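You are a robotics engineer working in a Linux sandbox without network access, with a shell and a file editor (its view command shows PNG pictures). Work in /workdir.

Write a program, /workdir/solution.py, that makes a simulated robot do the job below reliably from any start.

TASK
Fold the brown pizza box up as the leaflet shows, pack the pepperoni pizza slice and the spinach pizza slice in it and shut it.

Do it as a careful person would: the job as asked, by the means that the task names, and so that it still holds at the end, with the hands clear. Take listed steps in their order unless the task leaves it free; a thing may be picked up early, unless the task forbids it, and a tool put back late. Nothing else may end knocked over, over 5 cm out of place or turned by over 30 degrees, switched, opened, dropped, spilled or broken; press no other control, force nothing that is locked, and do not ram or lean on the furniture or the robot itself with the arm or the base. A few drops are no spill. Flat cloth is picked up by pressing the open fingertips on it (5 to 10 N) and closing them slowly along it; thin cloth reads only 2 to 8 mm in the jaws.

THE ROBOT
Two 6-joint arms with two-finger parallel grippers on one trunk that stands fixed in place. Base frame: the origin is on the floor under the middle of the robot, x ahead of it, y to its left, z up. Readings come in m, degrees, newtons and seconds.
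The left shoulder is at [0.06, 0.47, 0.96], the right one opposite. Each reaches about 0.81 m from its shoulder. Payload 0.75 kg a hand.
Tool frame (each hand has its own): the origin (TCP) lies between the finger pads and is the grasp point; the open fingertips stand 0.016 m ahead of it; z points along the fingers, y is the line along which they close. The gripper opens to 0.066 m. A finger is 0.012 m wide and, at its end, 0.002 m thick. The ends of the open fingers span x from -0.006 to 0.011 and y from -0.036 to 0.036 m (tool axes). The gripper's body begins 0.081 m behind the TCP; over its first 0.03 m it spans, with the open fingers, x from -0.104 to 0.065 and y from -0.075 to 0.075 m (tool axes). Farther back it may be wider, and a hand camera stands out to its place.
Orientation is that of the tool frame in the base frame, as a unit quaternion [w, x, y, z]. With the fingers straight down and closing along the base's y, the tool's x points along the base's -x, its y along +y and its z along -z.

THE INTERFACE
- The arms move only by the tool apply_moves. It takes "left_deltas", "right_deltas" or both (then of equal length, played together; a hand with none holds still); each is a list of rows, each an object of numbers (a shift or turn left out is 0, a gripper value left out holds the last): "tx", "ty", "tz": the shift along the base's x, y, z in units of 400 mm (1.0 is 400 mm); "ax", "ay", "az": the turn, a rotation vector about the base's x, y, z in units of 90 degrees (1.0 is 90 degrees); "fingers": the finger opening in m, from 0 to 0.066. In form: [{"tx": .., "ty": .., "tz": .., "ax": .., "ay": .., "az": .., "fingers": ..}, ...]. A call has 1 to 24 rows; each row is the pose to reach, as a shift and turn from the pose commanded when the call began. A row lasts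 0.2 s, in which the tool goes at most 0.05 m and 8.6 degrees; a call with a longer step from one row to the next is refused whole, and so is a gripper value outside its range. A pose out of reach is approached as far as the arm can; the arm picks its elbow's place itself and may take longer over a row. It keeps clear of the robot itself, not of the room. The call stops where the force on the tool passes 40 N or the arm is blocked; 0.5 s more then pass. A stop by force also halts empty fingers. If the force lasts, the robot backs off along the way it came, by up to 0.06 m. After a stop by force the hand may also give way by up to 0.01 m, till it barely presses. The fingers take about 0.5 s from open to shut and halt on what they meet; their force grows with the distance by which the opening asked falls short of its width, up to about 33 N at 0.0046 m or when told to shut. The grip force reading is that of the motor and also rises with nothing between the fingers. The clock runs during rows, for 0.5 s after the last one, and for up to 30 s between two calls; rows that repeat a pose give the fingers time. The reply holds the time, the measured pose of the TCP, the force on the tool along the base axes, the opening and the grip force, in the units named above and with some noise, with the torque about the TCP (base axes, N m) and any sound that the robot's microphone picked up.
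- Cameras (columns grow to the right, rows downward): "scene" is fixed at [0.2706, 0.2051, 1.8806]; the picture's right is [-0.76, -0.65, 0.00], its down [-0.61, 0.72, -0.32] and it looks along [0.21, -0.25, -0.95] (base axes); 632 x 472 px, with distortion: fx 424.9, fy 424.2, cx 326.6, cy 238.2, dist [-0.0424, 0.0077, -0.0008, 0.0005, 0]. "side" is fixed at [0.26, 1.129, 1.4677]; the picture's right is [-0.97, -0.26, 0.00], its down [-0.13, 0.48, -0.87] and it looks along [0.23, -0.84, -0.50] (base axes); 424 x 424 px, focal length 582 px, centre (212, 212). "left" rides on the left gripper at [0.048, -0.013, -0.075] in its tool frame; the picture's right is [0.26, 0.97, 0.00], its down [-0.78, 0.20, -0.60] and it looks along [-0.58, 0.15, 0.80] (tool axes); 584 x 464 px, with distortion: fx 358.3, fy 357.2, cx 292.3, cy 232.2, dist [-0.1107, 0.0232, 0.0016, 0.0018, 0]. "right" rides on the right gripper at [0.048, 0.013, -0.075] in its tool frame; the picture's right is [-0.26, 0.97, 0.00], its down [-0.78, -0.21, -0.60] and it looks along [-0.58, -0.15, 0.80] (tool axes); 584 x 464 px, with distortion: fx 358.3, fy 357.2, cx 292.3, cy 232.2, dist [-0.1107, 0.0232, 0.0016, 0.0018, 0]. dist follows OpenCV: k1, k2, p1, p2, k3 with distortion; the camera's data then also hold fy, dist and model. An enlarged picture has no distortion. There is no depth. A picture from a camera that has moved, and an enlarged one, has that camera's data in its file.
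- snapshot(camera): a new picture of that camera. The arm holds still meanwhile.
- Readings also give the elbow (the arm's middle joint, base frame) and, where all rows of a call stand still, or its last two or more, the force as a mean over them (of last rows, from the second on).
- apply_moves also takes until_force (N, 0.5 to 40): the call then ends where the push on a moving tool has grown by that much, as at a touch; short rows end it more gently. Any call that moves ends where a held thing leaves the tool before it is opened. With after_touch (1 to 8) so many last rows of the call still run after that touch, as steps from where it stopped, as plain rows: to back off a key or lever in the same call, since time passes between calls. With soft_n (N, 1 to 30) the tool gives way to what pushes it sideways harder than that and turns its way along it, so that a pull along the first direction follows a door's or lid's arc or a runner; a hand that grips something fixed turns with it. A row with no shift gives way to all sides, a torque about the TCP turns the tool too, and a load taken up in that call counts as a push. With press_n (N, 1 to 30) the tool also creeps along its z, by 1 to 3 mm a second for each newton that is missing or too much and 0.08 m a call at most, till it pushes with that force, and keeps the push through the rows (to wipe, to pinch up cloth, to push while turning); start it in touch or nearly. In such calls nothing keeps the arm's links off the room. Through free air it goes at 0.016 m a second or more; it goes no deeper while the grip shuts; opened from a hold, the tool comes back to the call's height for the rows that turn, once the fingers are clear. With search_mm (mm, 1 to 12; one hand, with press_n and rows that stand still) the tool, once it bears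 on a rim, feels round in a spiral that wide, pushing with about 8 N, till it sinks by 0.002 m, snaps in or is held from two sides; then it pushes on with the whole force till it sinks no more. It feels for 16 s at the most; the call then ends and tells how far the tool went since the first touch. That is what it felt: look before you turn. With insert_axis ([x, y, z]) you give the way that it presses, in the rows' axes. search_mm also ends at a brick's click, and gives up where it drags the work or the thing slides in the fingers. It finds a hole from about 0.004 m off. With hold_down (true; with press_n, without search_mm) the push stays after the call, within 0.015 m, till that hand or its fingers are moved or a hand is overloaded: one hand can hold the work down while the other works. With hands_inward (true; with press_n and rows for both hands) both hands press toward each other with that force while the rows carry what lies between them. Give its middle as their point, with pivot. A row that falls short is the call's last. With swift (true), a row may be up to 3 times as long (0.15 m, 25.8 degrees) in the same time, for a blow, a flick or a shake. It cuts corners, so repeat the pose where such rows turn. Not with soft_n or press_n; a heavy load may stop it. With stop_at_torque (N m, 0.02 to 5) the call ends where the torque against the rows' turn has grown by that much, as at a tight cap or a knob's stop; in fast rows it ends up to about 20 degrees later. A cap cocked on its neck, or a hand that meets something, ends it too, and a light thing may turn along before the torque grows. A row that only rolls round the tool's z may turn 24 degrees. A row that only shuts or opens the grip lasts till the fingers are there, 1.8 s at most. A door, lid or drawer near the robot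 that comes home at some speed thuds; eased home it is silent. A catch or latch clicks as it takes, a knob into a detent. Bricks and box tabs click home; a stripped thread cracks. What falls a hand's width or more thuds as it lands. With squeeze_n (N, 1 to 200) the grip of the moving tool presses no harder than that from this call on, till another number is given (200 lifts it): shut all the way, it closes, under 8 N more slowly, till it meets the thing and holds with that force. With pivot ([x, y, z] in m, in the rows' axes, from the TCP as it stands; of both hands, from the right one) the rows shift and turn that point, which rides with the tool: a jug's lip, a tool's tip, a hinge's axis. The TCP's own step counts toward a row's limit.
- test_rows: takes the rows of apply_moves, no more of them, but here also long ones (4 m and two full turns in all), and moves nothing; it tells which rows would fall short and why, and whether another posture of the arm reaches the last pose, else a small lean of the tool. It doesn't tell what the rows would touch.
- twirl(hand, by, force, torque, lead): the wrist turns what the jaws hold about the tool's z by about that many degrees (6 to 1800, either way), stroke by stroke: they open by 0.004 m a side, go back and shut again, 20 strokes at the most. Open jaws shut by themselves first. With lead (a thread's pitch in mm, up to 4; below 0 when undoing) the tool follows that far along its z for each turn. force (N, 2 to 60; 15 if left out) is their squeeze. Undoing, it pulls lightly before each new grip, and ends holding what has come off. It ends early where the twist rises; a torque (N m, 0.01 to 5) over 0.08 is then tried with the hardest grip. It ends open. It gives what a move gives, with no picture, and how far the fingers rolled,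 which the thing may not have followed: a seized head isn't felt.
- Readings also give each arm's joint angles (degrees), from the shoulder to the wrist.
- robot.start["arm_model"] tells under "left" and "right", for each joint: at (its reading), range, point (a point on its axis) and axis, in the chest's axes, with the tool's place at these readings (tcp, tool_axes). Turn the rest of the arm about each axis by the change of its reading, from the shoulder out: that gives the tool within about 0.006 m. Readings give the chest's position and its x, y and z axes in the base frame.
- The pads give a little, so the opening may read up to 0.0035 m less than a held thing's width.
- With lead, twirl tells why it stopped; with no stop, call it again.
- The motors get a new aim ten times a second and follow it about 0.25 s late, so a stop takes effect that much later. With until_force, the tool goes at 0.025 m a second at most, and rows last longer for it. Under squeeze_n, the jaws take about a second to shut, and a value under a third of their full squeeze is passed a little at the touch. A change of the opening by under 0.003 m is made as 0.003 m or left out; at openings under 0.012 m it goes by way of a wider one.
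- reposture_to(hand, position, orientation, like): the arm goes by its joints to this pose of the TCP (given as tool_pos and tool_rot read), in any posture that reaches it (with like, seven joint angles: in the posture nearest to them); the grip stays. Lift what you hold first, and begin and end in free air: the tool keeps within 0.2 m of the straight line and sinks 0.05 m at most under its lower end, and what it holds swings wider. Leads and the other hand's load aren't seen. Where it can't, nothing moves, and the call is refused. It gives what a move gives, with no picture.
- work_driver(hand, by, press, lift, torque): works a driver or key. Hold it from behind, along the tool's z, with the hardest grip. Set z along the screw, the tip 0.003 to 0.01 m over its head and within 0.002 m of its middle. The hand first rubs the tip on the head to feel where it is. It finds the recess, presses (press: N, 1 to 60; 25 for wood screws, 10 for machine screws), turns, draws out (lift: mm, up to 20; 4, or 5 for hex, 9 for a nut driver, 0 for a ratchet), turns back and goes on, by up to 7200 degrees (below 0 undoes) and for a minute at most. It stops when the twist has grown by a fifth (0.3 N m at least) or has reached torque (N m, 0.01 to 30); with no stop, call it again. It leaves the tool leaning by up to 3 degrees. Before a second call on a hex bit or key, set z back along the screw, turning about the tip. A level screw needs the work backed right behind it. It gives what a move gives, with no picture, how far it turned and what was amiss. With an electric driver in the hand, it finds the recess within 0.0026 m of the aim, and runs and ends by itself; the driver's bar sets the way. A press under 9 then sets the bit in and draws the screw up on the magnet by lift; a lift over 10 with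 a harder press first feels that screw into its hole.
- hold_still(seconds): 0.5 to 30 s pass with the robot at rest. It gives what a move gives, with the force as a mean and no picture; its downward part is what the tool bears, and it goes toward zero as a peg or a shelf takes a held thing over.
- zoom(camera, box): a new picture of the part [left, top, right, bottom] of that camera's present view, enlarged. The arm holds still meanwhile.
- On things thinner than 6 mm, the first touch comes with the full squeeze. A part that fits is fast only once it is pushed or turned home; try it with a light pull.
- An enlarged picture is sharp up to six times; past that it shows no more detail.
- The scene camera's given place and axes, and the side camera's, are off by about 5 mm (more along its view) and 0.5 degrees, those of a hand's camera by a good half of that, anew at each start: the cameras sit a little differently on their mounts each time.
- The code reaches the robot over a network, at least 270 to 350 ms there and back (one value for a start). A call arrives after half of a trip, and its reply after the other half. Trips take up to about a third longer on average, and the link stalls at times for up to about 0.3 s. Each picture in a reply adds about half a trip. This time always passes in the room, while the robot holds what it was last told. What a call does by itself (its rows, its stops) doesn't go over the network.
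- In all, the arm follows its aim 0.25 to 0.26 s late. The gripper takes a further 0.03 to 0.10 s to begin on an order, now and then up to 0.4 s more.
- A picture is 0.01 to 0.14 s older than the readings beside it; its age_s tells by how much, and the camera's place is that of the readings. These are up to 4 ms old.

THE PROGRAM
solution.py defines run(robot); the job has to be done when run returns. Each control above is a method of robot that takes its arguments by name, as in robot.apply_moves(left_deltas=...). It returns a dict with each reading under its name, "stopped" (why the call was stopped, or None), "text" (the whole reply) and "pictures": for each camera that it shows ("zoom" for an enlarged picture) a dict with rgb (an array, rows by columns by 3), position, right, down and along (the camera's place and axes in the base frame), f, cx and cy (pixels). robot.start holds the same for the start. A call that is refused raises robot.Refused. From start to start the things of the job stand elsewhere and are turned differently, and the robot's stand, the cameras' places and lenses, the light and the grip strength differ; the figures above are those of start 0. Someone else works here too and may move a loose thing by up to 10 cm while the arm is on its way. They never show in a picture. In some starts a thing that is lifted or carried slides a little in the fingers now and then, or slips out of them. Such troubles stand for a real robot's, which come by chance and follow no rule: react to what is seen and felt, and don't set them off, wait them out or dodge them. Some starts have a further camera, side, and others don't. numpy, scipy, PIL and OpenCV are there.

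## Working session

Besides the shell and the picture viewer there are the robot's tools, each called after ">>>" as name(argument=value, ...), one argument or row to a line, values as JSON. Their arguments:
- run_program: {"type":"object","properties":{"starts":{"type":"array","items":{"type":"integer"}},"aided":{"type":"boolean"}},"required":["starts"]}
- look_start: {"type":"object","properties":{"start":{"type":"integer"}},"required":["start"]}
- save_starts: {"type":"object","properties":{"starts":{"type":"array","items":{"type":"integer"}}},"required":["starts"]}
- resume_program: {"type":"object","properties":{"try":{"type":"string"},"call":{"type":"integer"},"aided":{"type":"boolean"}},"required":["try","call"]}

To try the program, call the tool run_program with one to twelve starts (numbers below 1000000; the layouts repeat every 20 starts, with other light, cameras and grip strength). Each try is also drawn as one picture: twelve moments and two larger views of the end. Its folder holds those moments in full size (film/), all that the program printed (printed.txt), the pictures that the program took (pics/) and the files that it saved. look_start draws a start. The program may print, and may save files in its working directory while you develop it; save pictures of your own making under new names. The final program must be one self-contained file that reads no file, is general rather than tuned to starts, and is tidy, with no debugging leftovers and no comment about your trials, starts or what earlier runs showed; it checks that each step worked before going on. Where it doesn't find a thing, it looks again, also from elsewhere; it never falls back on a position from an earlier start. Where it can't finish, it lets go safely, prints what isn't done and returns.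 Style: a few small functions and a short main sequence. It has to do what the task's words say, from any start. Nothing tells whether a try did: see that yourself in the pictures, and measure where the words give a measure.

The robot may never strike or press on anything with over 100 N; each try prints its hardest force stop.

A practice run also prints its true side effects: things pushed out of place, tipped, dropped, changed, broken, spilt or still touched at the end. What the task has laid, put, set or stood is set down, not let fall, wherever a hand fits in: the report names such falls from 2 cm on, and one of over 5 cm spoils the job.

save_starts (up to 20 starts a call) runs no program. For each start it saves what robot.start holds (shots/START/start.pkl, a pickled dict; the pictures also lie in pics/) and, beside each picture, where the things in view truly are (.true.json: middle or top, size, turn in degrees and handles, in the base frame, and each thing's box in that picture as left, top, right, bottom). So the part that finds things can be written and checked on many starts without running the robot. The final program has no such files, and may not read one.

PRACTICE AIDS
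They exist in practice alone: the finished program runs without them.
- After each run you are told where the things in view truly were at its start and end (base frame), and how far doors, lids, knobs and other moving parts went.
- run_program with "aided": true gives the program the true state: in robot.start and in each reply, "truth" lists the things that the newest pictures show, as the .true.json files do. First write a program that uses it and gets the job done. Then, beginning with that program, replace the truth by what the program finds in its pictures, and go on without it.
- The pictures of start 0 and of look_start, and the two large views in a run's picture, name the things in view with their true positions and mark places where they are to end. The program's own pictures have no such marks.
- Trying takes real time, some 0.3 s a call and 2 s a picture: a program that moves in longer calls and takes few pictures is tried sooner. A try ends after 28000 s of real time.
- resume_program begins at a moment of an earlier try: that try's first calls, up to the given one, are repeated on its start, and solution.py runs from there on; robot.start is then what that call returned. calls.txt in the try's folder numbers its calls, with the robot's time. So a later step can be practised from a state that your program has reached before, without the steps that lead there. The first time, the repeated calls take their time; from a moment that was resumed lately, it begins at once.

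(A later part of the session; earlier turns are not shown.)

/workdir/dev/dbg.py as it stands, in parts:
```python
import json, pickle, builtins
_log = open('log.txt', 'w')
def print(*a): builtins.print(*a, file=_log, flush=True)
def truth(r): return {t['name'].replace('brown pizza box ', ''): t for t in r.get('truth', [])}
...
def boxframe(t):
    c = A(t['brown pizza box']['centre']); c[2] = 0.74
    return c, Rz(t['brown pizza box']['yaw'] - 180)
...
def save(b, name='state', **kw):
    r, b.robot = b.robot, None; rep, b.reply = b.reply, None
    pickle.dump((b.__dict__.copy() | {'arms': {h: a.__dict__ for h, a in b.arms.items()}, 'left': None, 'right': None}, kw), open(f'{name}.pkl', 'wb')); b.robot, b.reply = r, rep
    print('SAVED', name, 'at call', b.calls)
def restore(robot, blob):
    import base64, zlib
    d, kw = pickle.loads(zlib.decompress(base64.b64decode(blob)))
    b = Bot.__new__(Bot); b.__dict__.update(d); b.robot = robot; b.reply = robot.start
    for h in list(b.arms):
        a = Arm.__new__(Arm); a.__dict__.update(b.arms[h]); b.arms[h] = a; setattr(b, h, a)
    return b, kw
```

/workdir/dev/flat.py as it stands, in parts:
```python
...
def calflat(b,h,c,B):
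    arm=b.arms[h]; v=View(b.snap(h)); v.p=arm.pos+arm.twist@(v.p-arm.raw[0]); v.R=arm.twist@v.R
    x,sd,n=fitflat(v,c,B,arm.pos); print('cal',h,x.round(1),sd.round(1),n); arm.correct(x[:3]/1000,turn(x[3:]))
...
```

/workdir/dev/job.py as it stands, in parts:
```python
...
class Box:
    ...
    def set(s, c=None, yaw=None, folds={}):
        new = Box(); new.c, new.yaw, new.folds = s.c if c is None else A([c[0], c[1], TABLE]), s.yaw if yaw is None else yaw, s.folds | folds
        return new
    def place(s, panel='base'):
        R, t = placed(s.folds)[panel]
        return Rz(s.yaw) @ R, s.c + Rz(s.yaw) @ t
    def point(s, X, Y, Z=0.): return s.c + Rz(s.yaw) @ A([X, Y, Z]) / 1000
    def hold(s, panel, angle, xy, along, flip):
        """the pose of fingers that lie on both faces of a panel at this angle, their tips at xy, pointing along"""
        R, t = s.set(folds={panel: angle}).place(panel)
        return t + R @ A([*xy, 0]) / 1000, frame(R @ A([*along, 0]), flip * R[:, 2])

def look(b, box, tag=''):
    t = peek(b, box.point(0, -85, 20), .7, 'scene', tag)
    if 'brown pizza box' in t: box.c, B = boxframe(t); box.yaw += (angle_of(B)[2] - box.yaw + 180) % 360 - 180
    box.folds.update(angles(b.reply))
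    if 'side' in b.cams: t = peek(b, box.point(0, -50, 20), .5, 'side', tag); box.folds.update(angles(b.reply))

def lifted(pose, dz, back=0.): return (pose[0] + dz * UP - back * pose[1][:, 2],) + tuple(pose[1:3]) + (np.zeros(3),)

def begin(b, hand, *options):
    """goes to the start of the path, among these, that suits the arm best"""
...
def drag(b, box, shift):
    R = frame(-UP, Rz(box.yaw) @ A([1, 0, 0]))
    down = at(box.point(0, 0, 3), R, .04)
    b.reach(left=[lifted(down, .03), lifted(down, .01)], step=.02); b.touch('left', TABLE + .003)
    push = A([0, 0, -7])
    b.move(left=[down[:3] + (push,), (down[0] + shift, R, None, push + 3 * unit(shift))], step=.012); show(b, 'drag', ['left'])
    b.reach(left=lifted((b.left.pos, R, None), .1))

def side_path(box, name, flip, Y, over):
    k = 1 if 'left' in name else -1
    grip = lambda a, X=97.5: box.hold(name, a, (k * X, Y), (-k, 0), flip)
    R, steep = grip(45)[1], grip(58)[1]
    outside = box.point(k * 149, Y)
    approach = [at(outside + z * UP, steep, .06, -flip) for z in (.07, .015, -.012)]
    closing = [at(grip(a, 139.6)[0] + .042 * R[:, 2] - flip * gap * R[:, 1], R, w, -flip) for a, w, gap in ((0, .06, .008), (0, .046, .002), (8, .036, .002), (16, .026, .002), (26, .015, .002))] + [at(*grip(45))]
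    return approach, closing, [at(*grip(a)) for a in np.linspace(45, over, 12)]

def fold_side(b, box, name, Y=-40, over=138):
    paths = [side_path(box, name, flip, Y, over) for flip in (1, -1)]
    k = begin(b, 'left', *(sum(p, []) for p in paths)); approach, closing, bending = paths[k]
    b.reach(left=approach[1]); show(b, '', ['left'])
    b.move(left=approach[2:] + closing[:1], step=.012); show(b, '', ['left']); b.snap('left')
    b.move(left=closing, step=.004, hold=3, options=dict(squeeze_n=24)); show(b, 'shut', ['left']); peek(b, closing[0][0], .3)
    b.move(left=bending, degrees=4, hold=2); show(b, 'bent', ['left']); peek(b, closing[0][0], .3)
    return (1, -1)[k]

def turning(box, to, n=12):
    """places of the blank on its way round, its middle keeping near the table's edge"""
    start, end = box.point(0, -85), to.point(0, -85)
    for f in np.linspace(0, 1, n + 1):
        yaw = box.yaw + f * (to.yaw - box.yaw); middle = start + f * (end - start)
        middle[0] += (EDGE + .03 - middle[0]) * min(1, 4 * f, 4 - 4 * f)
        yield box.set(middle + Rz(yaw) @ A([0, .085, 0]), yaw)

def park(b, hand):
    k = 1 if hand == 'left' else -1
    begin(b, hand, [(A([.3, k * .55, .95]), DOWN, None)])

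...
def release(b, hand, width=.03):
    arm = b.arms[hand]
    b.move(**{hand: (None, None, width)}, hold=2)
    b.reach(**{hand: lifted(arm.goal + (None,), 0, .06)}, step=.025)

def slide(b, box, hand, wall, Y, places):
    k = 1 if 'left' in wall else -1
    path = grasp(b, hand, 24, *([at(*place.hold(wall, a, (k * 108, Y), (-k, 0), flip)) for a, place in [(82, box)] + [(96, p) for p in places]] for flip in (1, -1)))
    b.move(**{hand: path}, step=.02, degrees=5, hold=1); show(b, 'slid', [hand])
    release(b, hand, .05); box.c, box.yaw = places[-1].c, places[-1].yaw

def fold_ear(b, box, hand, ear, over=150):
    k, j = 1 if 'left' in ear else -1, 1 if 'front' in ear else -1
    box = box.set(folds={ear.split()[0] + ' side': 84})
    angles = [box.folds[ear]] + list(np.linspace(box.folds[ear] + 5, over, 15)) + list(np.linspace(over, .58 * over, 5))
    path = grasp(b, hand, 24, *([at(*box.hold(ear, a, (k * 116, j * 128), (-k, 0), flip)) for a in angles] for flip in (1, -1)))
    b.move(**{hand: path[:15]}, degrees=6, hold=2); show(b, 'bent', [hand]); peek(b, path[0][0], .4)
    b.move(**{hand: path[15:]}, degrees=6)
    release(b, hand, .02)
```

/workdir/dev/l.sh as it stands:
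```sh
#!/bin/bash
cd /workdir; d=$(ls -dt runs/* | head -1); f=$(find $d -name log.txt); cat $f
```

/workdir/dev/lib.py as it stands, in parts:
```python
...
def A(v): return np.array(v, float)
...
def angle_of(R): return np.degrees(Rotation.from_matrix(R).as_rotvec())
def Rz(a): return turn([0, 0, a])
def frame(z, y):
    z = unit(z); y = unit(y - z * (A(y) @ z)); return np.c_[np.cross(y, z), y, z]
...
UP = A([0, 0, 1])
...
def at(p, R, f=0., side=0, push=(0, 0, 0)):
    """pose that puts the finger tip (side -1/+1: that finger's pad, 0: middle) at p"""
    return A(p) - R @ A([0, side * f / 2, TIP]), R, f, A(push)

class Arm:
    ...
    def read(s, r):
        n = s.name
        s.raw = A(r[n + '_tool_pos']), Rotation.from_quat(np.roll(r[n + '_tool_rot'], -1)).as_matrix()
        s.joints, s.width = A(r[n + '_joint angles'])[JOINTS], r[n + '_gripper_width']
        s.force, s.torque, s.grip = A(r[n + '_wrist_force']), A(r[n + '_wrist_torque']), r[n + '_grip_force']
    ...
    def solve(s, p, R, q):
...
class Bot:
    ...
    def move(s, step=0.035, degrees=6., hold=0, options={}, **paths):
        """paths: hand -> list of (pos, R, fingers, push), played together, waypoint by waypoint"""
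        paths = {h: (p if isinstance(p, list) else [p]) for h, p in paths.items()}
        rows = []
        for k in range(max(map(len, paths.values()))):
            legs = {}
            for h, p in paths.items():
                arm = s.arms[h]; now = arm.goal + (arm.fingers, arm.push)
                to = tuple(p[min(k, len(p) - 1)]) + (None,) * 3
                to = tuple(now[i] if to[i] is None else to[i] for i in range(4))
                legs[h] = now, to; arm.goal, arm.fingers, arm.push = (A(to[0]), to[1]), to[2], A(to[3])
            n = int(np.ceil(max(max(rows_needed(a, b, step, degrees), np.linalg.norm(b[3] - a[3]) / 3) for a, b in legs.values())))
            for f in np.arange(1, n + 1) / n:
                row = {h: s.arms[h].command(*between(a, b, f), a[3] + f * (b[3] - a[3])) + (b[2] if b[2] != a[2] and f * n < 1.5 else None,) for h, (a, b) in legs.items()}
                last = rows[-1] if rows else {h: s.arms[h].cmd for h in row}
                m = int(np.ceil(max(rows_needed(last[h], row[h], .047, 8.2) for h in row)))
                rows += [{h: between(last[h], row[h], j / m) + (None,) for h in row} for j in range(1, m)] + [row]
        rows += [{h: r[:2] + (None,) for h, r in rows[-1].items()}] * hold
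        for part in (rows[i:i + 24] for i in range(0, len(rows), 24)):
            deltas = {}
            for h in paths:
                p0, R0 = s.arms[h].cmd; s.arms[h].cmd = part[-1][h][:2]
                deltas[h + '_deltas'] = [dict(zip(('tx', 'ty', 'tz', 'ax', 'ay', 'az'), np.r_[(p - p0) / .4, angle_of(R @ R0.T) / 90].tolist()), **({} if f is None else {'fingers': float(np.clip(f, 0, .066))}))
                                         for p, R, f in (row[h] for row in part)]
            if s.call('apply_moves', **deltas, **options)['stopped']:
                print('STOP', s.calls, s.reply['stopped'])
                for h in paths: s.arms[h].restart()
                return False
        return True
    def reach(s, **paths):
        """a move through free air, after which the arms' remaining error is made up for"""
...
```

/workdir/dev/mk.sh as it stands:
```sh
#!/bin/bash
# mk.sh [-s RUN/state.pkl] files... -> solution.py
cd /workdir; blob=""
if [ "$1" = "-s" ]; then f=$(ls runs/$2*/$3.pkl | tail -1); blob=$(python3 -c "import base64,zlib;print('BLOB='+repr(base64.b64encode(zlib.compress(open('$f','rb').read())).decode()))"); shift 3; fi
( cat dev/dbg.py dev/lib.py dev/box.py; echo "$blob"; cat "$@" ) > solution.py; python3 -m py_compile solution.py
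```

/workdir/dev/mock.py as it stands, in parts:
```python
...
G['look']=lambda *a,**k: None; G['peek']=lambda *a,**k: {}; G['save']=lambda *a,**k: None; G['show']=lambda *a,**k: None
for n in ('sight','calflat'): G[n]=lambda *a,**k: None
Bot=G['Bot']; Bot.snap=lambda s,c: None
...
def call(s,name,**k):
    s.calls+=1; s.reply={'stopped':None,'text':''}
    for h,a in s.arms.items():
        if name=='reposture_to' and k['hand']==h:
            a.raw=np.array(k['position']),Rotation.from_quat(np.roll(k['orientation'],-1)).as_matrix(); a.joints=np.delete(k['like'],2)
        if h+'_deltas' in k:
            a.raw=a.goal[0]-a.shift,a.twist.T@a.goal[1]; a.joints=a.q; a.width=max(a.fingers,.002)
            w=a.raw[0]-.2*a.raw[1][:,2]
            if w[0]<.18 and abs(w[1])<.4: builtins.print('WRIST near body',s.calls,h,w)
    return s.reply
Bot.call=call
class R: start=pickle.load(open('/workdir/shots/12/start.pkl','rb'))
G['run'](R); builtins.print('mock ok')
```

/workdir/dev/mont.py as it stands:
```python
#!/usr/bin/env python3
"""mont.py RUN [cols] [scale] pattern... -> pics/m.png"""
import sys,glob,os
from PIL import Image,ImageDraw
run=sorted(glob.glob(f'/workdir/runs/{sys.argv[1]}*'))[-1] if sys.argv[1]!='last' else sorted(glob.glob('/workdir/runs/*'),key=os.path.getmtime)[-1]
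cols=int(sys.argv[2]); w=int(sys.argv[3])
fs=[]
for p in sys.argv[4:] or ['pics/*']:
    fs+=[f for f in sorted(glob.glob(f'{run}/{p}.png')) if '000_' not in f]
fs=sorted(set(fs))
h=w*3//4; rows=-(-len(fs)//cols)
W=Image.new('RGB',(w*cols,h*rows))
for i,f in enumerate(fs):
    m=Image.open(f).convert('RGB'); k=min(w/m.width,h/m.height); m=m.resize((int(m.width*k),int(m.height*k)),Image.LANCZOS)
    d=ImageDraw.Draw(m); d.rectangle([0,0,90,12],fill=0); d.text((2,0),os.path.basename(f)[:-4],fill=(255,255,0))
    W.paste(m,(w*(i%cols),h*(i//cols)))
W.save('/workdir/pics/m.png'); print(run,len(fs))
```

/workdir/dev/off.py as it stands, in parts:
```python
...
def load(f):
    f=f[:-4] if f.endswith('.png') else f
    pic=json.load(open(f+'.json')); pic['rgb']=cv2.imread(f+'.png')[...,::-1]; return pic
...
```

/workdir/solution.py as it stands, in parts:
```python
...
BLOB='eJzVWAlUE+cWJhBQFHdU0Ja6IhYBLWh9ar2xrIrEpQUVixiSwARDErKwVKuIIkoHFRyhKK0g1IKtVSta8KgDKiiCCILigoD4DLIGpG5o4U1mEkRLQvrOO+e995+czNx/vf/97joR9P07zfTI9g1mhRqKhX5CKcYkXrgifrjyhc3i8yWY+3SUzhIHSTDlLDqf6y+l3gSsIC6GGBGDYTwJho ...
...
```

```bash
cd /workdir; python3 - <<'E'
s=open('dev/job.py').read()
s=s.replace("box = box.set(folds={ear.split()[0] + ' side': 84})","folds = box.folds; box = box.set(folds={ear.split()[0] + ' side': 88})")
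s=s.replace("    release(b, hand, .02)\n","    release(b, hand, .02); folds[ear] = .58 * over\n")
s=s.replace("""    return (1, -1)[k]
""","""    b.move(left=bending[4], degrees=5); release(b, 'left'); box.folds[name] = .58 * over
""")
open('dev/job.py','w').write(s)
E
cat > dev/e12.py <<'E'
def run(robot):
    b,k=restore(robot,BLOB); box=Box(); box.__dict__=k['box']
    release(b,'left'); look(b,box)
    slide(b,box,'left','right side',-50,list(turning(box,box.set((.39,.085),-215),14)))
    park(b,'left'); look(b,box); save(b,'s3',box=box.__dict__)
    fold_side(b,box,'left side',Y=-30,over=140)
    park(b,'left'); look(b,box); save(b,'s4',box=box.__dict__)
    fold_ear(b,box,'left','left back ear'); look(b,box)
    fold_ear(b,box,'left','right back ear'); park(b,'left'); look(b,box); save(b,'s5',box=box.__dict__)
E
dev/mk.sh -s 019 s2 dev/flat.py dev/job.py dev/e12.py; dev/mock.py
```

```text
posture left 1 1.89
TRAVEL 45 left [ 49.  14. 109.  -7.  54. 149.] [ 49.  14. 109.  -7.  54. 149.] None
posture left 0 1.86
TRAVEL 56 left [-19. -15. 128.  -0.  68. -17.] [-19. -15. 128.  -0.  68. -17.] None
posture left 0 -0.07
TRAVEL 58 left [ 56.  -1. 135. -35.  20. -36.] [ 56.  -1. 135. -35.  20. -36.] None
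posture left 0 1.91
TRAVEL 69 left [-19. -15. 128.  -0.  68. -17.] [-19. -15. 128.  -0.  68. -17.] None
posture left 1 1.89
TRAVEL 71 left [ 34.  14. 107.   1.  58.  90.] [ 34.  14. 107.   1.  58.  90.] None
posture left 1 1.38
TRAVEL 82 left [ 35.  65.  15.   0. 102. -90.] [ 35.  65.  15.   0. 102. -90.] None
posture left 0 1.88
TRAVEL 93 left [-19. -15. 128.  -0.  68. -17.] [-19. -15. 128.  -0.  68. -17.] None
mock ok
```

```bash
cd /workdir; python3 - <<'E'
s=open('dev/job.py').read()
s=s.replace("R, steep = grip(45)[1], grip(58)[1]","R = grip(45)[1]")
s=s.replace("[at(outside + z * UP, steep, .06, -flip) for z in (.07, .015, -.012)]","[at(outside + z * UP, grip(a)[1], .06, -flip) for z, a in ((.07, 70), (.015, 62), (-.012, 58))]")
open('dev/job.py','w').write(s)
E
dev/mk.sh -s 019 s2 dev/flat.py dev/job.py dev/e12.py; dev/mock.py q; python3 -c "
import pickle;d=pickle.load(open('shots/12/start.pkl','rb'));print(d['arm_model']['left']['range'])"
```

```text
posture left 1 1.89
posture left 0 1.86
posture left 0 -0.06
posture left 0 1.91
posture left 1 1.89
posture left 1 1.38
posture left 0 1.88
mock ok
[[-175.0, 175.0], [-104.0, 70.0], [0.0, 0.0], [2.0, 178.0], [-175.0, 175.0], [-105.0, 126.0], [-175.0, 175.0]]
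```

>>> resume_program(
  try="019_start12",
  call=41,
  aided=true,
)

```text
start 12: the program ran to its end; ended at 229 s after 71 calls; force stops 0; side effects: none; picture: runs/022_start12/film.png
truly, at the start (base frame, m): brown pizza box middle [0.466, 0.235, 0.741], turned -179.0 degrees; pepperoni pizza slice middle [0.537, -0.281, 0.763], turned -80.0 degrees; brown pizza box inside top [0.466, 0.233, 0.743], turned -179.0 degrees; spinach pizza slice middle [0.672, -0.264, 0.763], turned -87.0 degrees; brown pizza box right back ear middle [0.354, 0.111, 0.741], turned to 0.0 degrees (shut 90.0, open 0.0); brown pizza box right side middle [0.35, 0.232, 0.741], turned to 0.0 degrees (shut 90.0, open 0.0); brown pizza box back wall middle [0.469, 0.114, 0.741], turned to -0.0 degrees (shut 90.0, open 0.0); brown pizza box right lid wing middle [0.366, -0.008, 0.741], turned to 0.0 degrees (shut 90.0, open 0.0); brown pizza box lid middle [0.472, -0.002, 0.741], turned to 0.0 degrees (shut 90.0, open 0.0); brown pizza box right front ear middle [0.347, 0.354, 0.741], turned to -0.0 degrees (shut 90.0, open 0.0); brown pizza box left back ear middle [0.584, 0.117, 0.741], turned to 0.0 degrees (shut 90.0, open 0.0); brown pizza box front wall middle [0.463, 0.355, 0.741], turned to -0.0 degrees (shut 90.0, open 0.0); brown pizza box left side middle [0.582, 0.237, 0.741], turned to 0.0 degrees (shut 90.0, open 0.0); brown pizza box wall top middle [0.462, 0.383, 0.741], turned to -0.0 degrees (shut 90.0, open 0.0); brown pizza box left lid wing middle [0.578, -0.002, 0.741], turned to 0.0 degrees (shut 90.0, open 0.0); brown pizza box lid flap middle [0.475, -0.113, 0.741], turned to 0.0 degrees (shut 90.0, open 0.0)
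truly, at the end (base frame, m): brown pizza box middle [0.388, 0.069, 0.741], turned -27.0 degrees; pepperoni pizza slice middle [0.537, -0.281, 0.763], turned -80.0 degrees; brown pizza box inside top [0.389, 0.07, 0.743], turned -27.0 degrees; spinach pizza slice middle [0.672, -0.264, 0.763], turned -87.0 degrees; brown pizza box left lid wing middle [0.401, 0.33, 0.742], turned to 0.8 degrees (shut 90.0, open 0.0); brown pizza box lid flap middle [0.544, 0.379, 0.742], turned to 0.0 degrees (shut 90.0, open 0.0); brown pizza box left back ear middle [0.339, 0.228, 0.742], turned to 1.3 degrees (shut 90.0, open 0.0); brown pizza box lid middle [0.494, 0.28, 0.742], turned to -0.0 degrees (shut 90.0, open 0.0)
truly, parts that move: brown pizza box right back ear turns from 90 (shut) to 0 (open) degrees: 0 at the start, -1.4 to 144.7 on the way, 78.1 at the end; brown pizza box right side turns from 90 (shut) to 0 (open) degrees: 0 at the start, 0 to 95.4 on the way, 78.4 at the end; brown pizza box back wall turns from 90 (shut) to 0 (open) degrees: -0 at the start, -0.3 to 0.4 on the way, 0 at the end; brown pizza box right lid wing turns from 90 (shut) to 0 (open) degrees: 0 at the start, 0 to 0.2 on the way, 0.2 at the end; brown pizza box lid turns from 90 (shut) to 0 (open) degrees: 0 at the start, -1.1 to 0.1 on the way, -0 at the end; brown pizza box right front ear turns from 90 (shut) to 0 (open) degrees: -0 at the start, -1.2 to -0 on the way, -1.1 at the end; brown pizza box left back ear turns from 90 (shut) to 0 (open) degrees: 0 at the start, 0 to 1.3 on the way, 1.3 at the end; brown pizza box front wall turns from 90 (shut) to 0 (open) degrees: -0 at the start, -0 to 0.3 on the way, 0.2 at the end
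```

```bash
cd /workdir; dev/l.sh; python3 dev/mont.py last 5 320
```

```text
[44]  ls=1.0 rbe=-1.2 rfe=-1.2 rs=78.3 ([0.44, 0.239, 0.741], 4.0, 0)
[45]  ls=1.0 rbe=-1.2 rfe=-1.2 rs=78.3 ([0.44, 0.239, 0.741], 4.0, 0)
posture left 1 1.89
TRAVEL 47 left [ 49.  14. 109.  -7.  54. 149.] [ 49.  15. 108.  -7.  54. 149.] None
[51] down l p[0.3458 0.1853 0.7708] err[-1.9  2.9 -2.9] r[ 0.2  0.6 -0.1] F[-6.   5.5  3.7] w0.0399
[52] shut l p[0.3495 0.1848 0.7713] err[ 1.8  2.4 -2.4] r[ 0.1 -0.2 -0.2] F[-4.   4.9  2.9] w0.0021
[55] slid l p[0.4941 0.0786 0.7708] err[ 3.2  3.2 -3. ] r[-0.1  0.4  1.1] F[-6.2  6.5  6.8] w0.0021
posture left 0 1.87
TRAVEL 59 left [-19. -15. 128.  -0.  68. -17.] [-19. -14. 128.  -0.  68. -17.] None
[61]  llw=0.8 ([0.389, 0.084, 0.741], 147.0, 0)
[62]  llw=0.8 ([0.389, 0.084, 0.741], 147.0, 0)
SAVED s3 at call 62
posture left 0 0.11
TRAVEL 63 left [ 54.   4. 125. -13.  34. -57.] [ 54.   4. 126. -13.  35. -57.] None
[65]  l p[0.2966 0.1821 0.784 ] err[0.3 2.1 0.8] r[-0.3 -0.1  1.4] F[ 0.1 -1.3  0.9] w0.0598
TEXT 66 ["left hand out of reach, approached as far as the arm can: row 4 (row 4: the arm would meet the robot's body; short by 0.01 m and 4.0 degrees)"]
[66]  l p[0.2954 0.1817 0.7589] err[-21.4  15.   20.2] r[ 7.3 11.  -0.4] F[ 2.6 -1.9  3.8] w0.0598
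TEXT 68 ["left hand out of reach, approached as far as the arm can: row 7 (row 7: the arm would meet the robot's body; short by 0.004 m and 0.0 degrees)"]
[68] shut l p[0.289  0.1908 0.7626] err[-26.6  23.3   5.5] r[ 8.5 10.8 -1. ] F[ 7.  -7.9 -8.3] w0.0149
[69]  llw=0.8 ls=1.0 rfe=-1.1 rs=78.3 ([0.389, 0.084, 0.741], 147.0, 0)
TEXT 71 ['left hand out of reach, approached as far as the arm can: row 12 (row 12: joint 2 at its end (1 is at the shoulder); short by 0.003 m and 1.0 degrees)']
[71] bent l p[0.3131 0.1732 0.7767] err[-29.7  23.4  21.1] r[ 7.1 10.  -1.9] F[-9.5  9.3 28.6] w0.0149
[72]  lbe=1.2 llw=0.8 rfe=-1.1 rs=78.1 ([0.392, 0.08, 0.741], 148.0, 0)
posture left 0 1.91
TRAVEL 77 left [-19. -15. 128.  -0.  68. -17.] [-19. -15. 128.  -1.  68. -17.] None
[79]  lbe=1.1 llw=0.8 ls=-1.5 ([0.388, 0.085, 0.742], 147.0, 0)
[80]  lbe=1.1 llw=0.8 ls=-1.5 ([0.388, 0.085, 0.742], 147.0, 0)
SAVED s4 at call 80
posture left 1 1.89
TRAVEL 81 left [ 35.  14. 108.   0.  57.  93.] [ 35.  14. 109.   0.  57.  92.] None
[85] down l p[0.3794 0.242  0.7819] err[-1.  -0.6 -0.1] r[-0.  -0.2 -0.4] F[ 2.  -1.7  4.1] w0.0399
[86] shut l p[0.3791 0.2439 0.7797] err[-1.3  1.3 -2.3] r[-0.1 -0.1  0.1] F[ 0.8 -0.3  2.3] w0.0
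[88] bent l p[0.3602 0.1826 0.7792] err[ 1.   3.2 -3.4] r[0.4 0.1 0.1] F[ 7.6 -6.9 -4.6] w0.0
[89]  lbe=1.1 llw=0.8 ls=-1.5 rbe=-1.1 rs=78.1 ([0.388, 0.085, 0.742], 147.0, 0)
[93]  lbe=1.1 llw=0.8 ls=-1.5 rbe=-1.1 rs=78.1 ([0.388, 0.085, 0.742], 147.0, 0)
[94]  lbe=1.1 llw=0.8 ls=-1.5 rbe=-1.1 rs=78.1 ([0.388, 0.085, 0.742], 147.0, 0)
posture left 1 1.87
TRAVEL 96 left [ 34.  59.  28.   1.  96. -88.] [ 34.  60.  28.   0.  96. -88.] None
[100] down l p[0.5375 0.1403 0.7955] err[ 1.3 -1.1 13.5] r[-0.6 -0.9  0.3] F[ 3.9 -2.6  4.2] w0.0399
[101] shut l p[0.5371 0.1404 0.793 ] err[ 0.9 -1.  11. ] r[-0.6 -0.7 -0. ] F[-5.5  4.6  4.6] w0.0021
[103] bent l p[0.4867 0.0957 0.7948] err[ 0.7 -1.3 12.2] r[-0.4 -0.8 -0.2] F[-7.5  7.9  0.7] w0.0021
[104]  lbe=1.3 llw=0.8 ls=-0.9 rbe=144.7 rfe=-1.1 rs=88.7 ([0.388, 0.069, 0.742], 153.0, 1)
posture left 0 1.88
TRAVEL 109 left [-19. -15. 128.  -0.  68. -17.] [-19. -14. 128.  -0.  68. -17.] None
[111]  lbe=1.3 llw=0.8 ([0.388, 0.069, 0.741], 153.0, 0)
[112]  lbe=1.3 llw=0.8 ([0.388, 0.069, 0.741], 153.0, 0)
SAVED s5 at call 112
/workdir/runs/022_start12 19
```

View /workdir/pics/m.png

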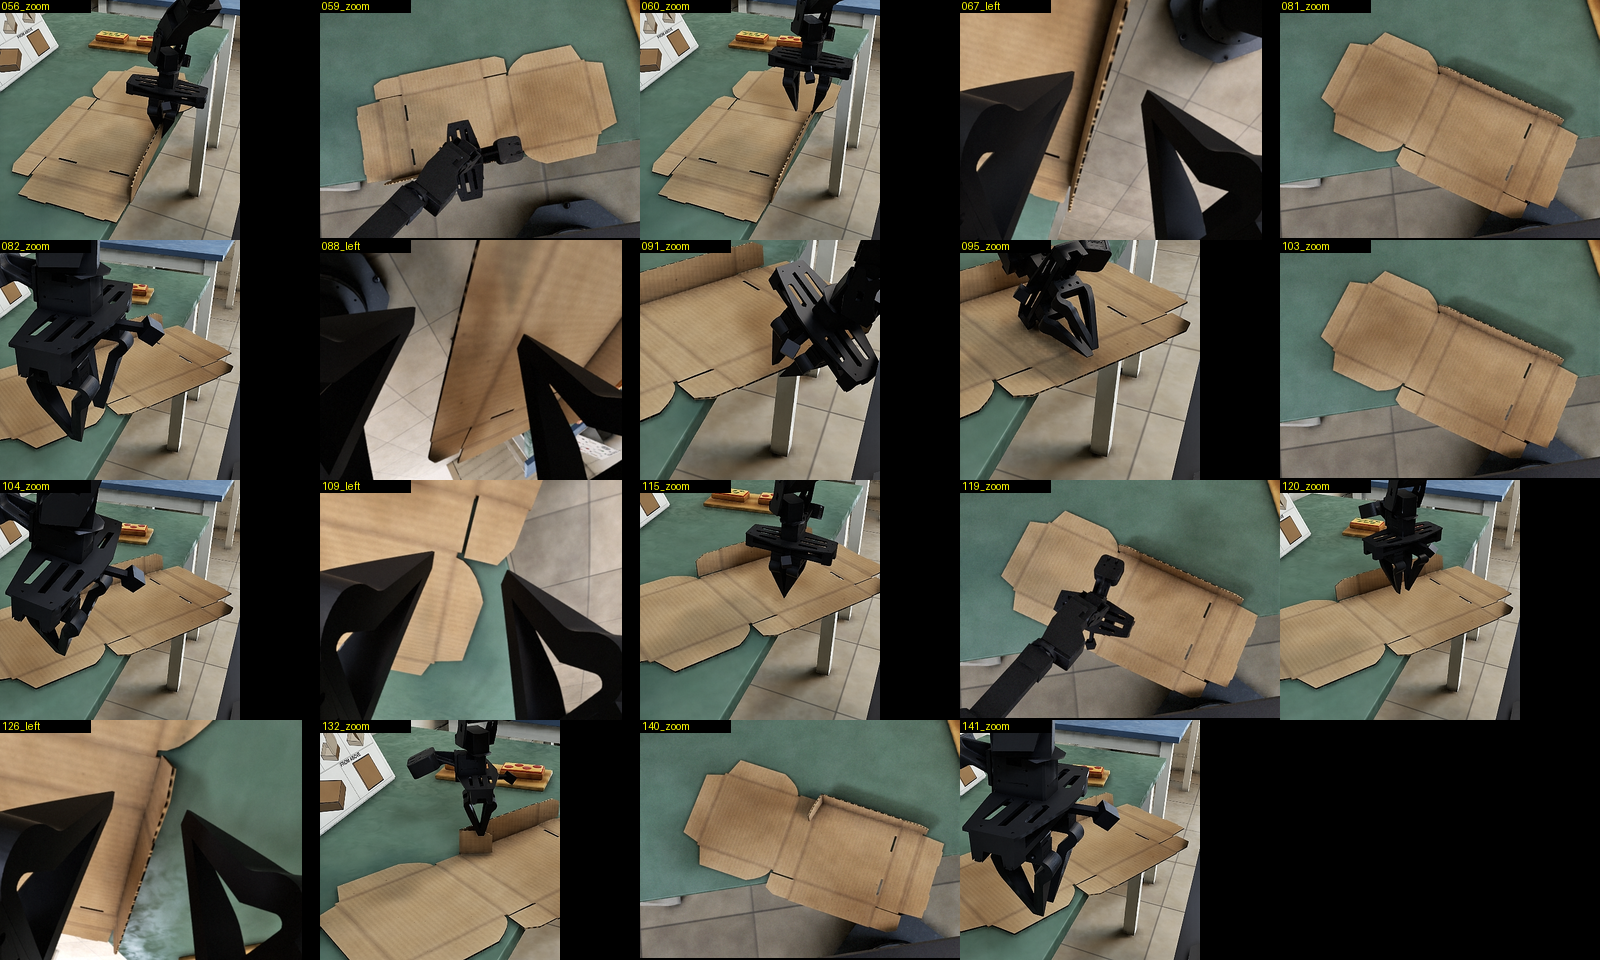

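```bash
cd /workdir
python3 - <<'E'
s=open('dev/lib.py').read()
s=s.replace("""        return True
    def reach""","""            for h in paths: jlog(s, h, part is rows or part[-1] is rows[-1])
        return True
    def reach""")
open('dev/lib.py','w').write(s)
s=open('dev/dbg.py').read()
s+='''_jl = open('joints.txt', 'w')
def jlog(b, h, last):
    a = b.arms[h]
    if last: builtins.print(json.dumps([b.calls, h, a.q.tolist(), a.solve(*a.cmd, a.q)[0].tolist(), a.joints.tolist(), a.solve(*a.raw, a.q)[0].tolist(), a.play.tolist(), a.width]), file=_jl, flush=True)
'''
open('dev/dbg.py','w').write(s)
s=open('dev/job.py').read()
s=s.replace("A([.3, k * .55, .95])","A([.2, k * .7, 1.0])")
s=s.replace("""def fold_side(b, box, name, Y=-40, over=138):
    paths = [side_path(box, name, flip, Y, over) for flip in (1, -1)]
    k = begin(b, 'left', *(sum(p, []) for p in paths)); approach, closing, bending = paths[k]""","""def fold_side(b, box, name, Y=-40, over=140, places=[]):
    j = 1 if 'left' in name else -1
    paths = [side_path(box, name, flip, Y, over) + ([at(*place.hold(name, 90, (j * 97.5, Y), (-j, 0), flip)) for place in [box] + places],) for flip in (1, -1)]
    k = begin(b, 'left', *(sum(p, []) for p in paths)); approach, closing, bending, sliding = paths[k]""")
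s=s.replace("b.move(left=bending[4], degrees=5); release(b, 'left'); box.folds[name] = .58 * over","b.move(left=sliding, step=.02, degrees=5); release(b, 'left', .04); box.folds[name] = .58 * over\n    if places: box.c, box.yaw = places[-1].c, places[-1].yaw")
s+='''
def viewpoint(target, az, height=.17):
    x = -A([np.cos(np.radians(az)), np.sin(np.radians(az)), 0])
    return A(target) + height * UP + (height + .01) * .72 * x, frame(-UP, np.cross(-UP, x)), .066
'''
open('dev/job.py','w').write(s)
s=open('dev/mock.py').read()
s=s.replace("""            w=a.raw[0]-.2*a.raw[1][:,2]
            if w[0]<.18 and abs(w[1])<.4: builtins.print('WRIST near body',s.calls,h,w)
""","").replace("for n in ('sight','calflat')","for n in ('sight','calflat','jlog','probe')")
open('dev/mock.py','w').write(s)
E
cat > dev/e13.py <<'E'
def probe(b,h,poses):
    a=b.arms[h]; p0,R0=a.cmd
    for p,R in poses:
        t=b.call('test_rows',**{h+'_deltas':[dict(zip(('tx','ty','tz','ax','ay','az'),np.r_[(q-p0)/.4,angle_of(R@R0.T)/90].tolist())) for q in (A([.36,p[1],.9]),A([.36,p[1],p[2]]),A(p))]})['text']
        print('PROBE',p,R[:,0].round(1),t[:260])
def run(robot):
    b=Bot(robot); box=Box(); t=truth(robot.start); box.c,B=boxframe(t); box.yaw=angle_of(B)[2]
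    begin(b,'right',[viewpoint(box.point(0,-230),90)]); calflat(b,'right',box.c,B)
    park(b,'right')
    begin(b,'left',[viewpoint(box.point(0,0),-90)]); calflat(b,'left',box.c,B)
    probe(b,'left',[((.15,.2,.70),frame(-UP,A(y))) for y in ((1,0,0),(0,1,0),(0,-1,0))]+[((.15,y,.79),frame(-UP,A((1,0,0)))) for y in (.1,.3)])
    begin(b,'left',[at(box.point(0,0,60),frame(-UP,Rz(box.yaw)@A([1,0,0])),.04)])
    drag(b,box,A([.44-box.c[0],0,0])); look(b,box)
    fold_side(b,box,'right side'); look(b,box)
    slide(b,box,'left','right side',-50,list(turning(box,box.set((.44,.10),-182),14)))
    park(b,'left'); look(b,box); save(b,'s3',box=box.__dict__)
    fold_side(b,box,'left side',Y=0,places=[box.set((.42,.09),-195),box.set((.39,.085),-215)])
    park(b,'left'); look(b,box); save(b,'s4',box=box.__dict__)
    fold_ear(b,box,'left','right back ear'); look(b,box)
    fold_ear(b,box,'left','left back ear'); park(b,'left'); look(b,box); save(b,'s5',box=box.__dict__)
    fold_ear(b,box,'right','right front ear'); look(b,box)
    fold_ear(b,box,'right','left front ear'); park(b,'right'); look(b,box); save(b,'s6',box=box.__dict__)
E
python3 - <<'E'
s=open('/workdir/dev/mock.py').read()
s=s.replace("class R: start=pickle.load(open('/workdir/shots/12/start.pkl','rb'))","import json\nclass R: start=pickle.load(open('/workdir/shots/12/start.pkl','rb'))|{'truth':json.load(open('/workdir/shots/12/pics/000_scene.true.json'))['things']}")
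open('/workdir/dev/mock.py','w').write(s)
s=open('/workdir/dev/job.py').read()
s=s.replace("    b.reach(left=lifted((b.left.pos, R, None), .1))\n","    b.reach(left=lifted((b.left.pos, R, None), .1)); box.c = box.c + shift\n")
open('/workdir/dev/job.py','w').write(s)
E
dev/mk.sh dev/flat.py dev/job.py dev/e13.py; dev/mock.py q
```

```text
posture right 0 1.92
posture right 0 1.89
posture left 0 1.9
posture left 0 1.97
posture left 0 1.17
posture left 1 1.89
posture left 0 1.89
posture left 0 -infTraceback (most recent call last):
  File "/workdir/dev/mock.py", line 23, in <module>
    G['run'](R); builtins.print('mock ok')
    ~~~~~~~~^^^
  File "<string>", line 423, in run
  File "<string>", line 356, in fold_side
  File "<string>", line 332, in begin
sol.Failed: out of reach
```

```bash
cd /workdir; sed -i "s/(.44,.10),-182/(.44,.12),-182/; s/'left side',Y=0/'left side',Y=-50/" dev/e13.py; dev/mk.sh dev/flat.py dev/job.py dev/e13.py; dev/mock.py q
```

```text
posture right 0 1.92
posture right 0 1.89
posture left 0 1.9
posture left 0 1.97
posture left 0 1.17
posture left 1 1.89
posture left 0 1.89
posture left 0 1.13
posture left 0 1.9
posture left 1 1.6
posture left 1 1.89
posture left 0 1.88
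posture right 0 1.87
posture right 1 1.24
posture right 0 1.86
mock ok
```

>>> run_program(
  starts=[12],
  aided=true,
)

```text
start 12: the program ran to its end; ended at 251 s after 137 calls; force stops 0; side effects: none; picture: runs/023_start12/film.png
truly, at the start (base frame, m): brown pizza box middle [0.466, 0.235, 0.741], turned -179.0 degrees; pepperoni pizza slice middle [0.537, -0.281, 0.763], turned -80.0 degrees; brown pizza box inside top [0.466, 0.233, 0.743], turned -179.0 degrees; spinach pizza slice middle [0.672, -0.264, 0.763], turned -87.0 degrees; brown pizza box right back ear middle [0.354, 0.111, 0.741], turned to 0.0 degrees (shut 90.0, open 0.0); brown pizza box right side middle [0.35, 0.232, 0.741], turned to 0.0 degrees (shut 90.0, open 0.0); brown pizza box back wall middle [0.469, 0.114, 0.741], turned to -0.0 degrees (shut 90.0, open 0.0); brown pizza box right lid wing middle [0.366, -0.008, 0.741], turned to 0.0 degrees (shut 90.0, open 0.0); brown pizza box lid middle [0.472, -0.002, 0.741], turned to 0.0 degrees (shut 90.0, open 0.0); brown pizza box right front ear middle [0.347, 0.354, 0.741], turned to -0.0 degrees (shut 90.0, open 0.0); brown pizza box left back ear middle [0.584, 0.117, 0.741], turned to 0.0 degrees (shut 90.0, open 0.0); brown pizza box front wall middle [0.463, 0.355, 0.741], turned to -0.0 degrees (shut 90.0, open 0.0); brown pizza box left side middle [0.582, 0.237, 0.741], turned to 0.0 degrees (shut 90.0, open 0.0); brown pizza box wall top middle [0.462, 0.383, 0.741], turned to -0.0 degrees (shut 90.0, open 0.0); brown pizza box left lid wing middle [0.578, -0.002, 0.741], turned to 0.0 degrees (shut 90.0, open 0.0); brown pizza box lid flap middle [0.475, -0.113, 0.741], turned to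 0.0 degrees (shut 90.0, open 0.0)
truly, at the end (base frame, m): brown pizza box middle [0.358, 0.051, 0.742], turned -43.0 degrees; pepperoni pizza slice middle [0.537, -0.281, 0.763], turned -80.0 degrees; brown pizza box inside top [0.359, 0.052, 0.743], turned -43.0 degrees; spinach pizza slice middle [0.672, -0.264, 0.763], turned -87.0 degrees
truly, parts that move: brown pizza box right back ear turns from 90 (shut) to 0 (open) degrees: 0 at the start, -2.7 to 138.6 on the way, 74.2 at the end; brown pizza box right side turns from 90 (shut) to 0 (open) degrees: 0 at the start, 0 to 135.6 on the way, 74.7 at the end; brown pizza box back wall turns from 90 (shut) to 0 (open) degrees: -0 at the start, -1.2 to 2.3 on the way, -0 at the end; brown pizza box right lid wing turns from 90 (shut) to 0 (open) degrees: 0 at the start, 0 to 1 on the way, 0.9 at the end; brown pizza box lid turns from 90 (shut) to 0 (open) degrees: 0 at the start, -1.1 to 0 on the way, 0 at the end; brown pizza box right front ear turns from 90 (shut) to 0 (open) degrees: -0 at the start, -2.8 to 147.4 on the way, 79.5 at the end; brown pizza box left back ear turns from 90 (shut) to 0 (open) degrees: 0 at the start, -2.9 to 126.5 on the way, 64.6 at the end; brown pizza box front wall turns from 90 (shut) to 0 (open) degrees: -0 at the start, -0 to 0.2 on the way, -0 at the end
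```

```bash
cd /workdir; dev/l.sh | grep -v -e ^TRAVEL -e ^posture; python3 dev/mont.py last 6 270 'pics/*zoom'
```

```text
cal right [-1.  -3.8 -4.1 -2.4 -1.3 -0.2] [0.8 0.4 0.4 0.2 0.3 0.1] 165
cal left [ 2.1 -2.1  0.3  0.3 -1.1 -1.7] [0.6 0.4 0.8 0.1 0.1 0.1] 194
PROBE (0.15, 0.2, 0.7) [0. 1. 0.] left hand would fall short: row 3 (row 3: the arm would meet the robot's body; short by 0.104 m and 0.0 degrees; no clear posture reaches the last pose from here)
PROBE (0.15, 0.2, 0.7) [-1.  0.  0.] left hand would fall short: row 3 (row 3: the arm would meet the robot's body; short by 0.092 m and 0.0 degrees; no clear posture reaches the last pose from here)
PROBE (0.15, 0.2, 0.7) [ 1.  0. -0.] left hand would fall short: row 3 (row 3: the arm would meet the robot's body; short by 0.142 m and 0.0 degrees; no clear posture reaches the last pose from here)
PROBE (0.15, 0.1, 0.79) [0. 1. 0.] left hand would fall short: row 3 (row 3: the arm would meet the robot's body; short by 0.087 m and 0.0 degrees; no clear posture reaches the last pose from here)
PROBE (0.15, 0.3, 0.79) [0. 1. 0.] left hand would fall short: row 3 (row 3: the arm would meet the robot's body; short by 0.087 m and 0.0 degrees; no clear posture reaches the last pose from here)
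touch left [-2.6 -2.2 -0.8  2.1] off -0.1
[21] drag l p[0.4411 0.2393 0.759 ] err[ 1.1  4.3 -0. ] r[-0.  -0.1  0.3] F[11.9 -4.1  6.3] w0.0401
[23]   ([0.45, 0.236, 0.742], 2.0, 0)
[24]   ([0.45, 0.236, 0.742], 2.0, 0)
[28]  l p[0.3198 0.192  0.7857] err[-1.7  0.5  2.5] r[-0.4  0.3  0.5] F[ 2.1 -1.9  3.5] w0.0601
[29]  l p[0.3478 0.1919 0.7388] err[ 2.  -0.4  0.1] r[ 0.1 -0.4 -0.4] F[-1.   3.9  5. ] w0.0601
[31] shut l p[0.3465 0.1924 0.7579] err[2.1 0.1 0.8] r[ 0.3 -0.3 -0.2] F[ 0.2 -1.4 -5.5] w0.0025
[32]  rs=41.5 ([0.443, 0.236, 0.742], 3.0, 0)
[34] bent l p[0.379  0.1902 0.7588] err[ 2.2 -3.2  3.2] r[-0.2 -0.5 -0.6] F[-11.5   6.5   9.1] w0.0025
[35]  rbe=-2.2 rfe=-2.2 rs=135.6 ([0.449, 0.235, 0.741], 1.0, 0)
[39]  rbe=-1.2 rfe=-1.2 rs=74.4 ([0.449, 0.235, 0.741], 2.0, 0)
[40]  rbe=-1.2 rfe=-1.2 rs=74.4 ([0.449, 0.235, 0.741], 2.0, 0)
[46] down l p[0.3525 0.1837 0.7718] err[-2.3  2.  -1.9] r[ 0.3  0.4 -0.1] F[-5.2  5.3  3.7] w0.0399
[47] shut l p[0.3556 0.1826 0.7725] err[ 0.8  0.9 -1.2] r[ 0.2 -0.1 -0.4] F[-2.4  2.5  2.6] w0.0021
[49] slid l p[0.53   0.168  0.7727] err[ 0.2  1.1 -1.1] r[-0.2  0.2  0.6] F[-12.    9.1   4.5] w0.0021
[55]   ([0.438, 0.114, 0.741], -180.0, 0)
[56]   ([0.438, 0.114, 0.741], -180.0, 0)
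SAVED s3 at call 56
[59]  l p[0.3063 0.1668 0.7883] err[-1.7  2.8  5.1] r[-0.2  0.1  0.5] F[ 1.1 -3.2  2.8] w0.0603
[60]  l p[0.3331 0.1636 0.7375] err[ 0.7 -0.4 -1.2] r[ 0.1  0.  -0.2] F[-2.3  5.6  5.2] w0.0603
[62] shut l p[0.3322 0.1634 0.7552] err[ 1.2 -0.6 -1.9] r[ 0.  -0.2 -0.4] F[ 0.7 -4.9 -6.4] w0.0027
[63]  ls=40.5 rbe=-1.2 rfe=-1.1 rs=73.9 ([0.427, 0.115, 0.742], -180.0, 0)
[65] bent l p[0.3612 0.1573 0.758 ] err[-2.2 -6.7  2.4] r[ 0.5 -0.  -0.4] F[-9.4  3.4  8.8] w0.0038
[66]  bw=0.6 lbe=-0.6 ls=130.7 rbe=-1.1 rfe=-1.1 rs=73.7 ([0.436, 0.114, 0.742], -180.0, 1)
[73]   ([0.391, 0.089, 0.742], 146.0, 0)
[74]   ([0.391, 0.089, 0.742], 146.0, 0)
SAVED s4 at call 74
[79] down l p[0.5419 0.1422 0.7941] err[ 1.7 -0.5 12.1] r[-0.8 -0.9 -0.2] F[0.8 0.1 2.3] w0.0399
[80] shut l p[0.5409 0.1435 0.7903] err[0.7 0.8 8.3] r[-0.4 -0.5  0.1] F[-15.7   9.7   2.5] w0.0021
[82] bent l p[0.4934 0.1027 0.7955] err[ 4.2  3.4 12.9] r[-0.6 -0.9  0.4] F[-14.5  12.3   1. ] w0.0021
[83]  bw=0.8 lbe=-0.8 ls=70.2 rbe=138.6 rfe=-1.1 rlw=1.0 rs=87.7 ([0.398, 0.063, 0.745], 158.0, 1)
[87]  lbe=-0.8 ls=70.2 rbe=74.4 rfe=-1.0 rlw=1.0 rs=74.5 ([0.397, 0.064, 0.742], 159.0, 0)
[88]  lbe=-0.8 ls=70.2 rbe=74.4 rfe=-1.0 rlw=1.0 rs=74.5 ([0.397, 0.064, 0.742], 159.0, 0)
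[94] down l p[0.3554 0.2169 0.783 ] err[-0.3 -0.1  1. ] r[-0.1 -0.2 -0.3] F[ 2.3 -3.   4.9] w0.0399
[95] shut l p[0.3548 0.2179 0.7808] err[-0.9  0.9 -1.2] r[-0.   0.1 -0.1] F[ 2.9 -2.3  3.8] w0.0021
[97] bent l p[0.3529 0.1525 0.7821] err[ 3.7  2.2 -0.5] r[-0.1 -0.2  0.1] F[ 8.4 -6.9 -2.3] w0.0021
[98]  lbe=126.5 lfe=2.7 ls=89.4 rbe=74.3 rfe=-1.0 rlw=1.0 rs=74.3 ([0.346, 0.051, 0.741], 136.0, 1)
[105]   ([0.351, 0.048, 0.741], 138.0, 0)
[106]   ([0.351, 0.048, 0.741], 138.0, 0)
SAVED s5 at call 106
[111] down r p[ 0.3349 -0.1113  0.7828] err[ 0.1 -1.6  0.8] r[ 0.1 -0.2 -0.2] F[1.8 1.1 3.2] w0.0399
[112] shut r p[ 0.3338 -0.1119  0.781 ] err[-1.  -2.2 -1. ] r[-0.1 -0.  -0.1] F[-1.5 -0.6  4.3] w0.0021
[114] bent r p[ 0.3648 -0.0493  0.783 ] err[0.1 0.5 0.4] r[ 0.2 -0.4  0.4] F[ -6.9 -10.5   3.2] w0.0021
[115]  lbe=64.6 ls=70.5 rbe=74.2 rfe=147.4 rlw=0.9 rs=90.1 ([0.358, 0.051, 0.742], 137.0, 0)
[119]  lbe=64.6 ls=70.5 rbe=74.2 rfe=79.5 rlw=0.9 rs=74.7 ([0.358, 0.051, 0.742], 137.0, 0)
[120]  lbe=64.6 ls=70.5 rbe=74.2 rfe=79.5 rlw=0.9 rs=74.7 ([0.358, 0.051, 0.742], 137.0, 0)
TEXT 126 ["right hand out of reach, approached as far as the arm can: row 1 (row 1: the arm would meet the robot's body; short by 0.021 m and 1.0 degrees)"]
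[126] down r p[0.2001 0.0224 0.8349] err[-2.7  1.7 52.9] r[ 0.8 -0.4 -0.1] F[0.  1.6 3.6] w0.0399
[127] shut r p[0.2001 0.0205 0.8309] err[-2.7 -0.2 48.9] r[ 0.8 -0.3 -0.1] F[-0.4  2.7  0.8] w0.0
[129] bent r p[0.2576 0.0585 0.8351] err[-1.8  2.3 52.5] r[-0.2  1.1 -0.2] F[ -5.5 -15.9   0.4] w0.0
[130]  lbe=64.6 ls=70.5 rbe=74.2 rfe=79.5 rs=74.7 ([0.358, 0.051, 0.742], 137.0, 0)
[136]   ([0.358, 0.051, 0.742], 137.0, 0)
[137]   ([0.358, 0.051, 0.742], 137.0, 0)
SAVED s6 at call 137
/workdir/runs/023_start12 24
```

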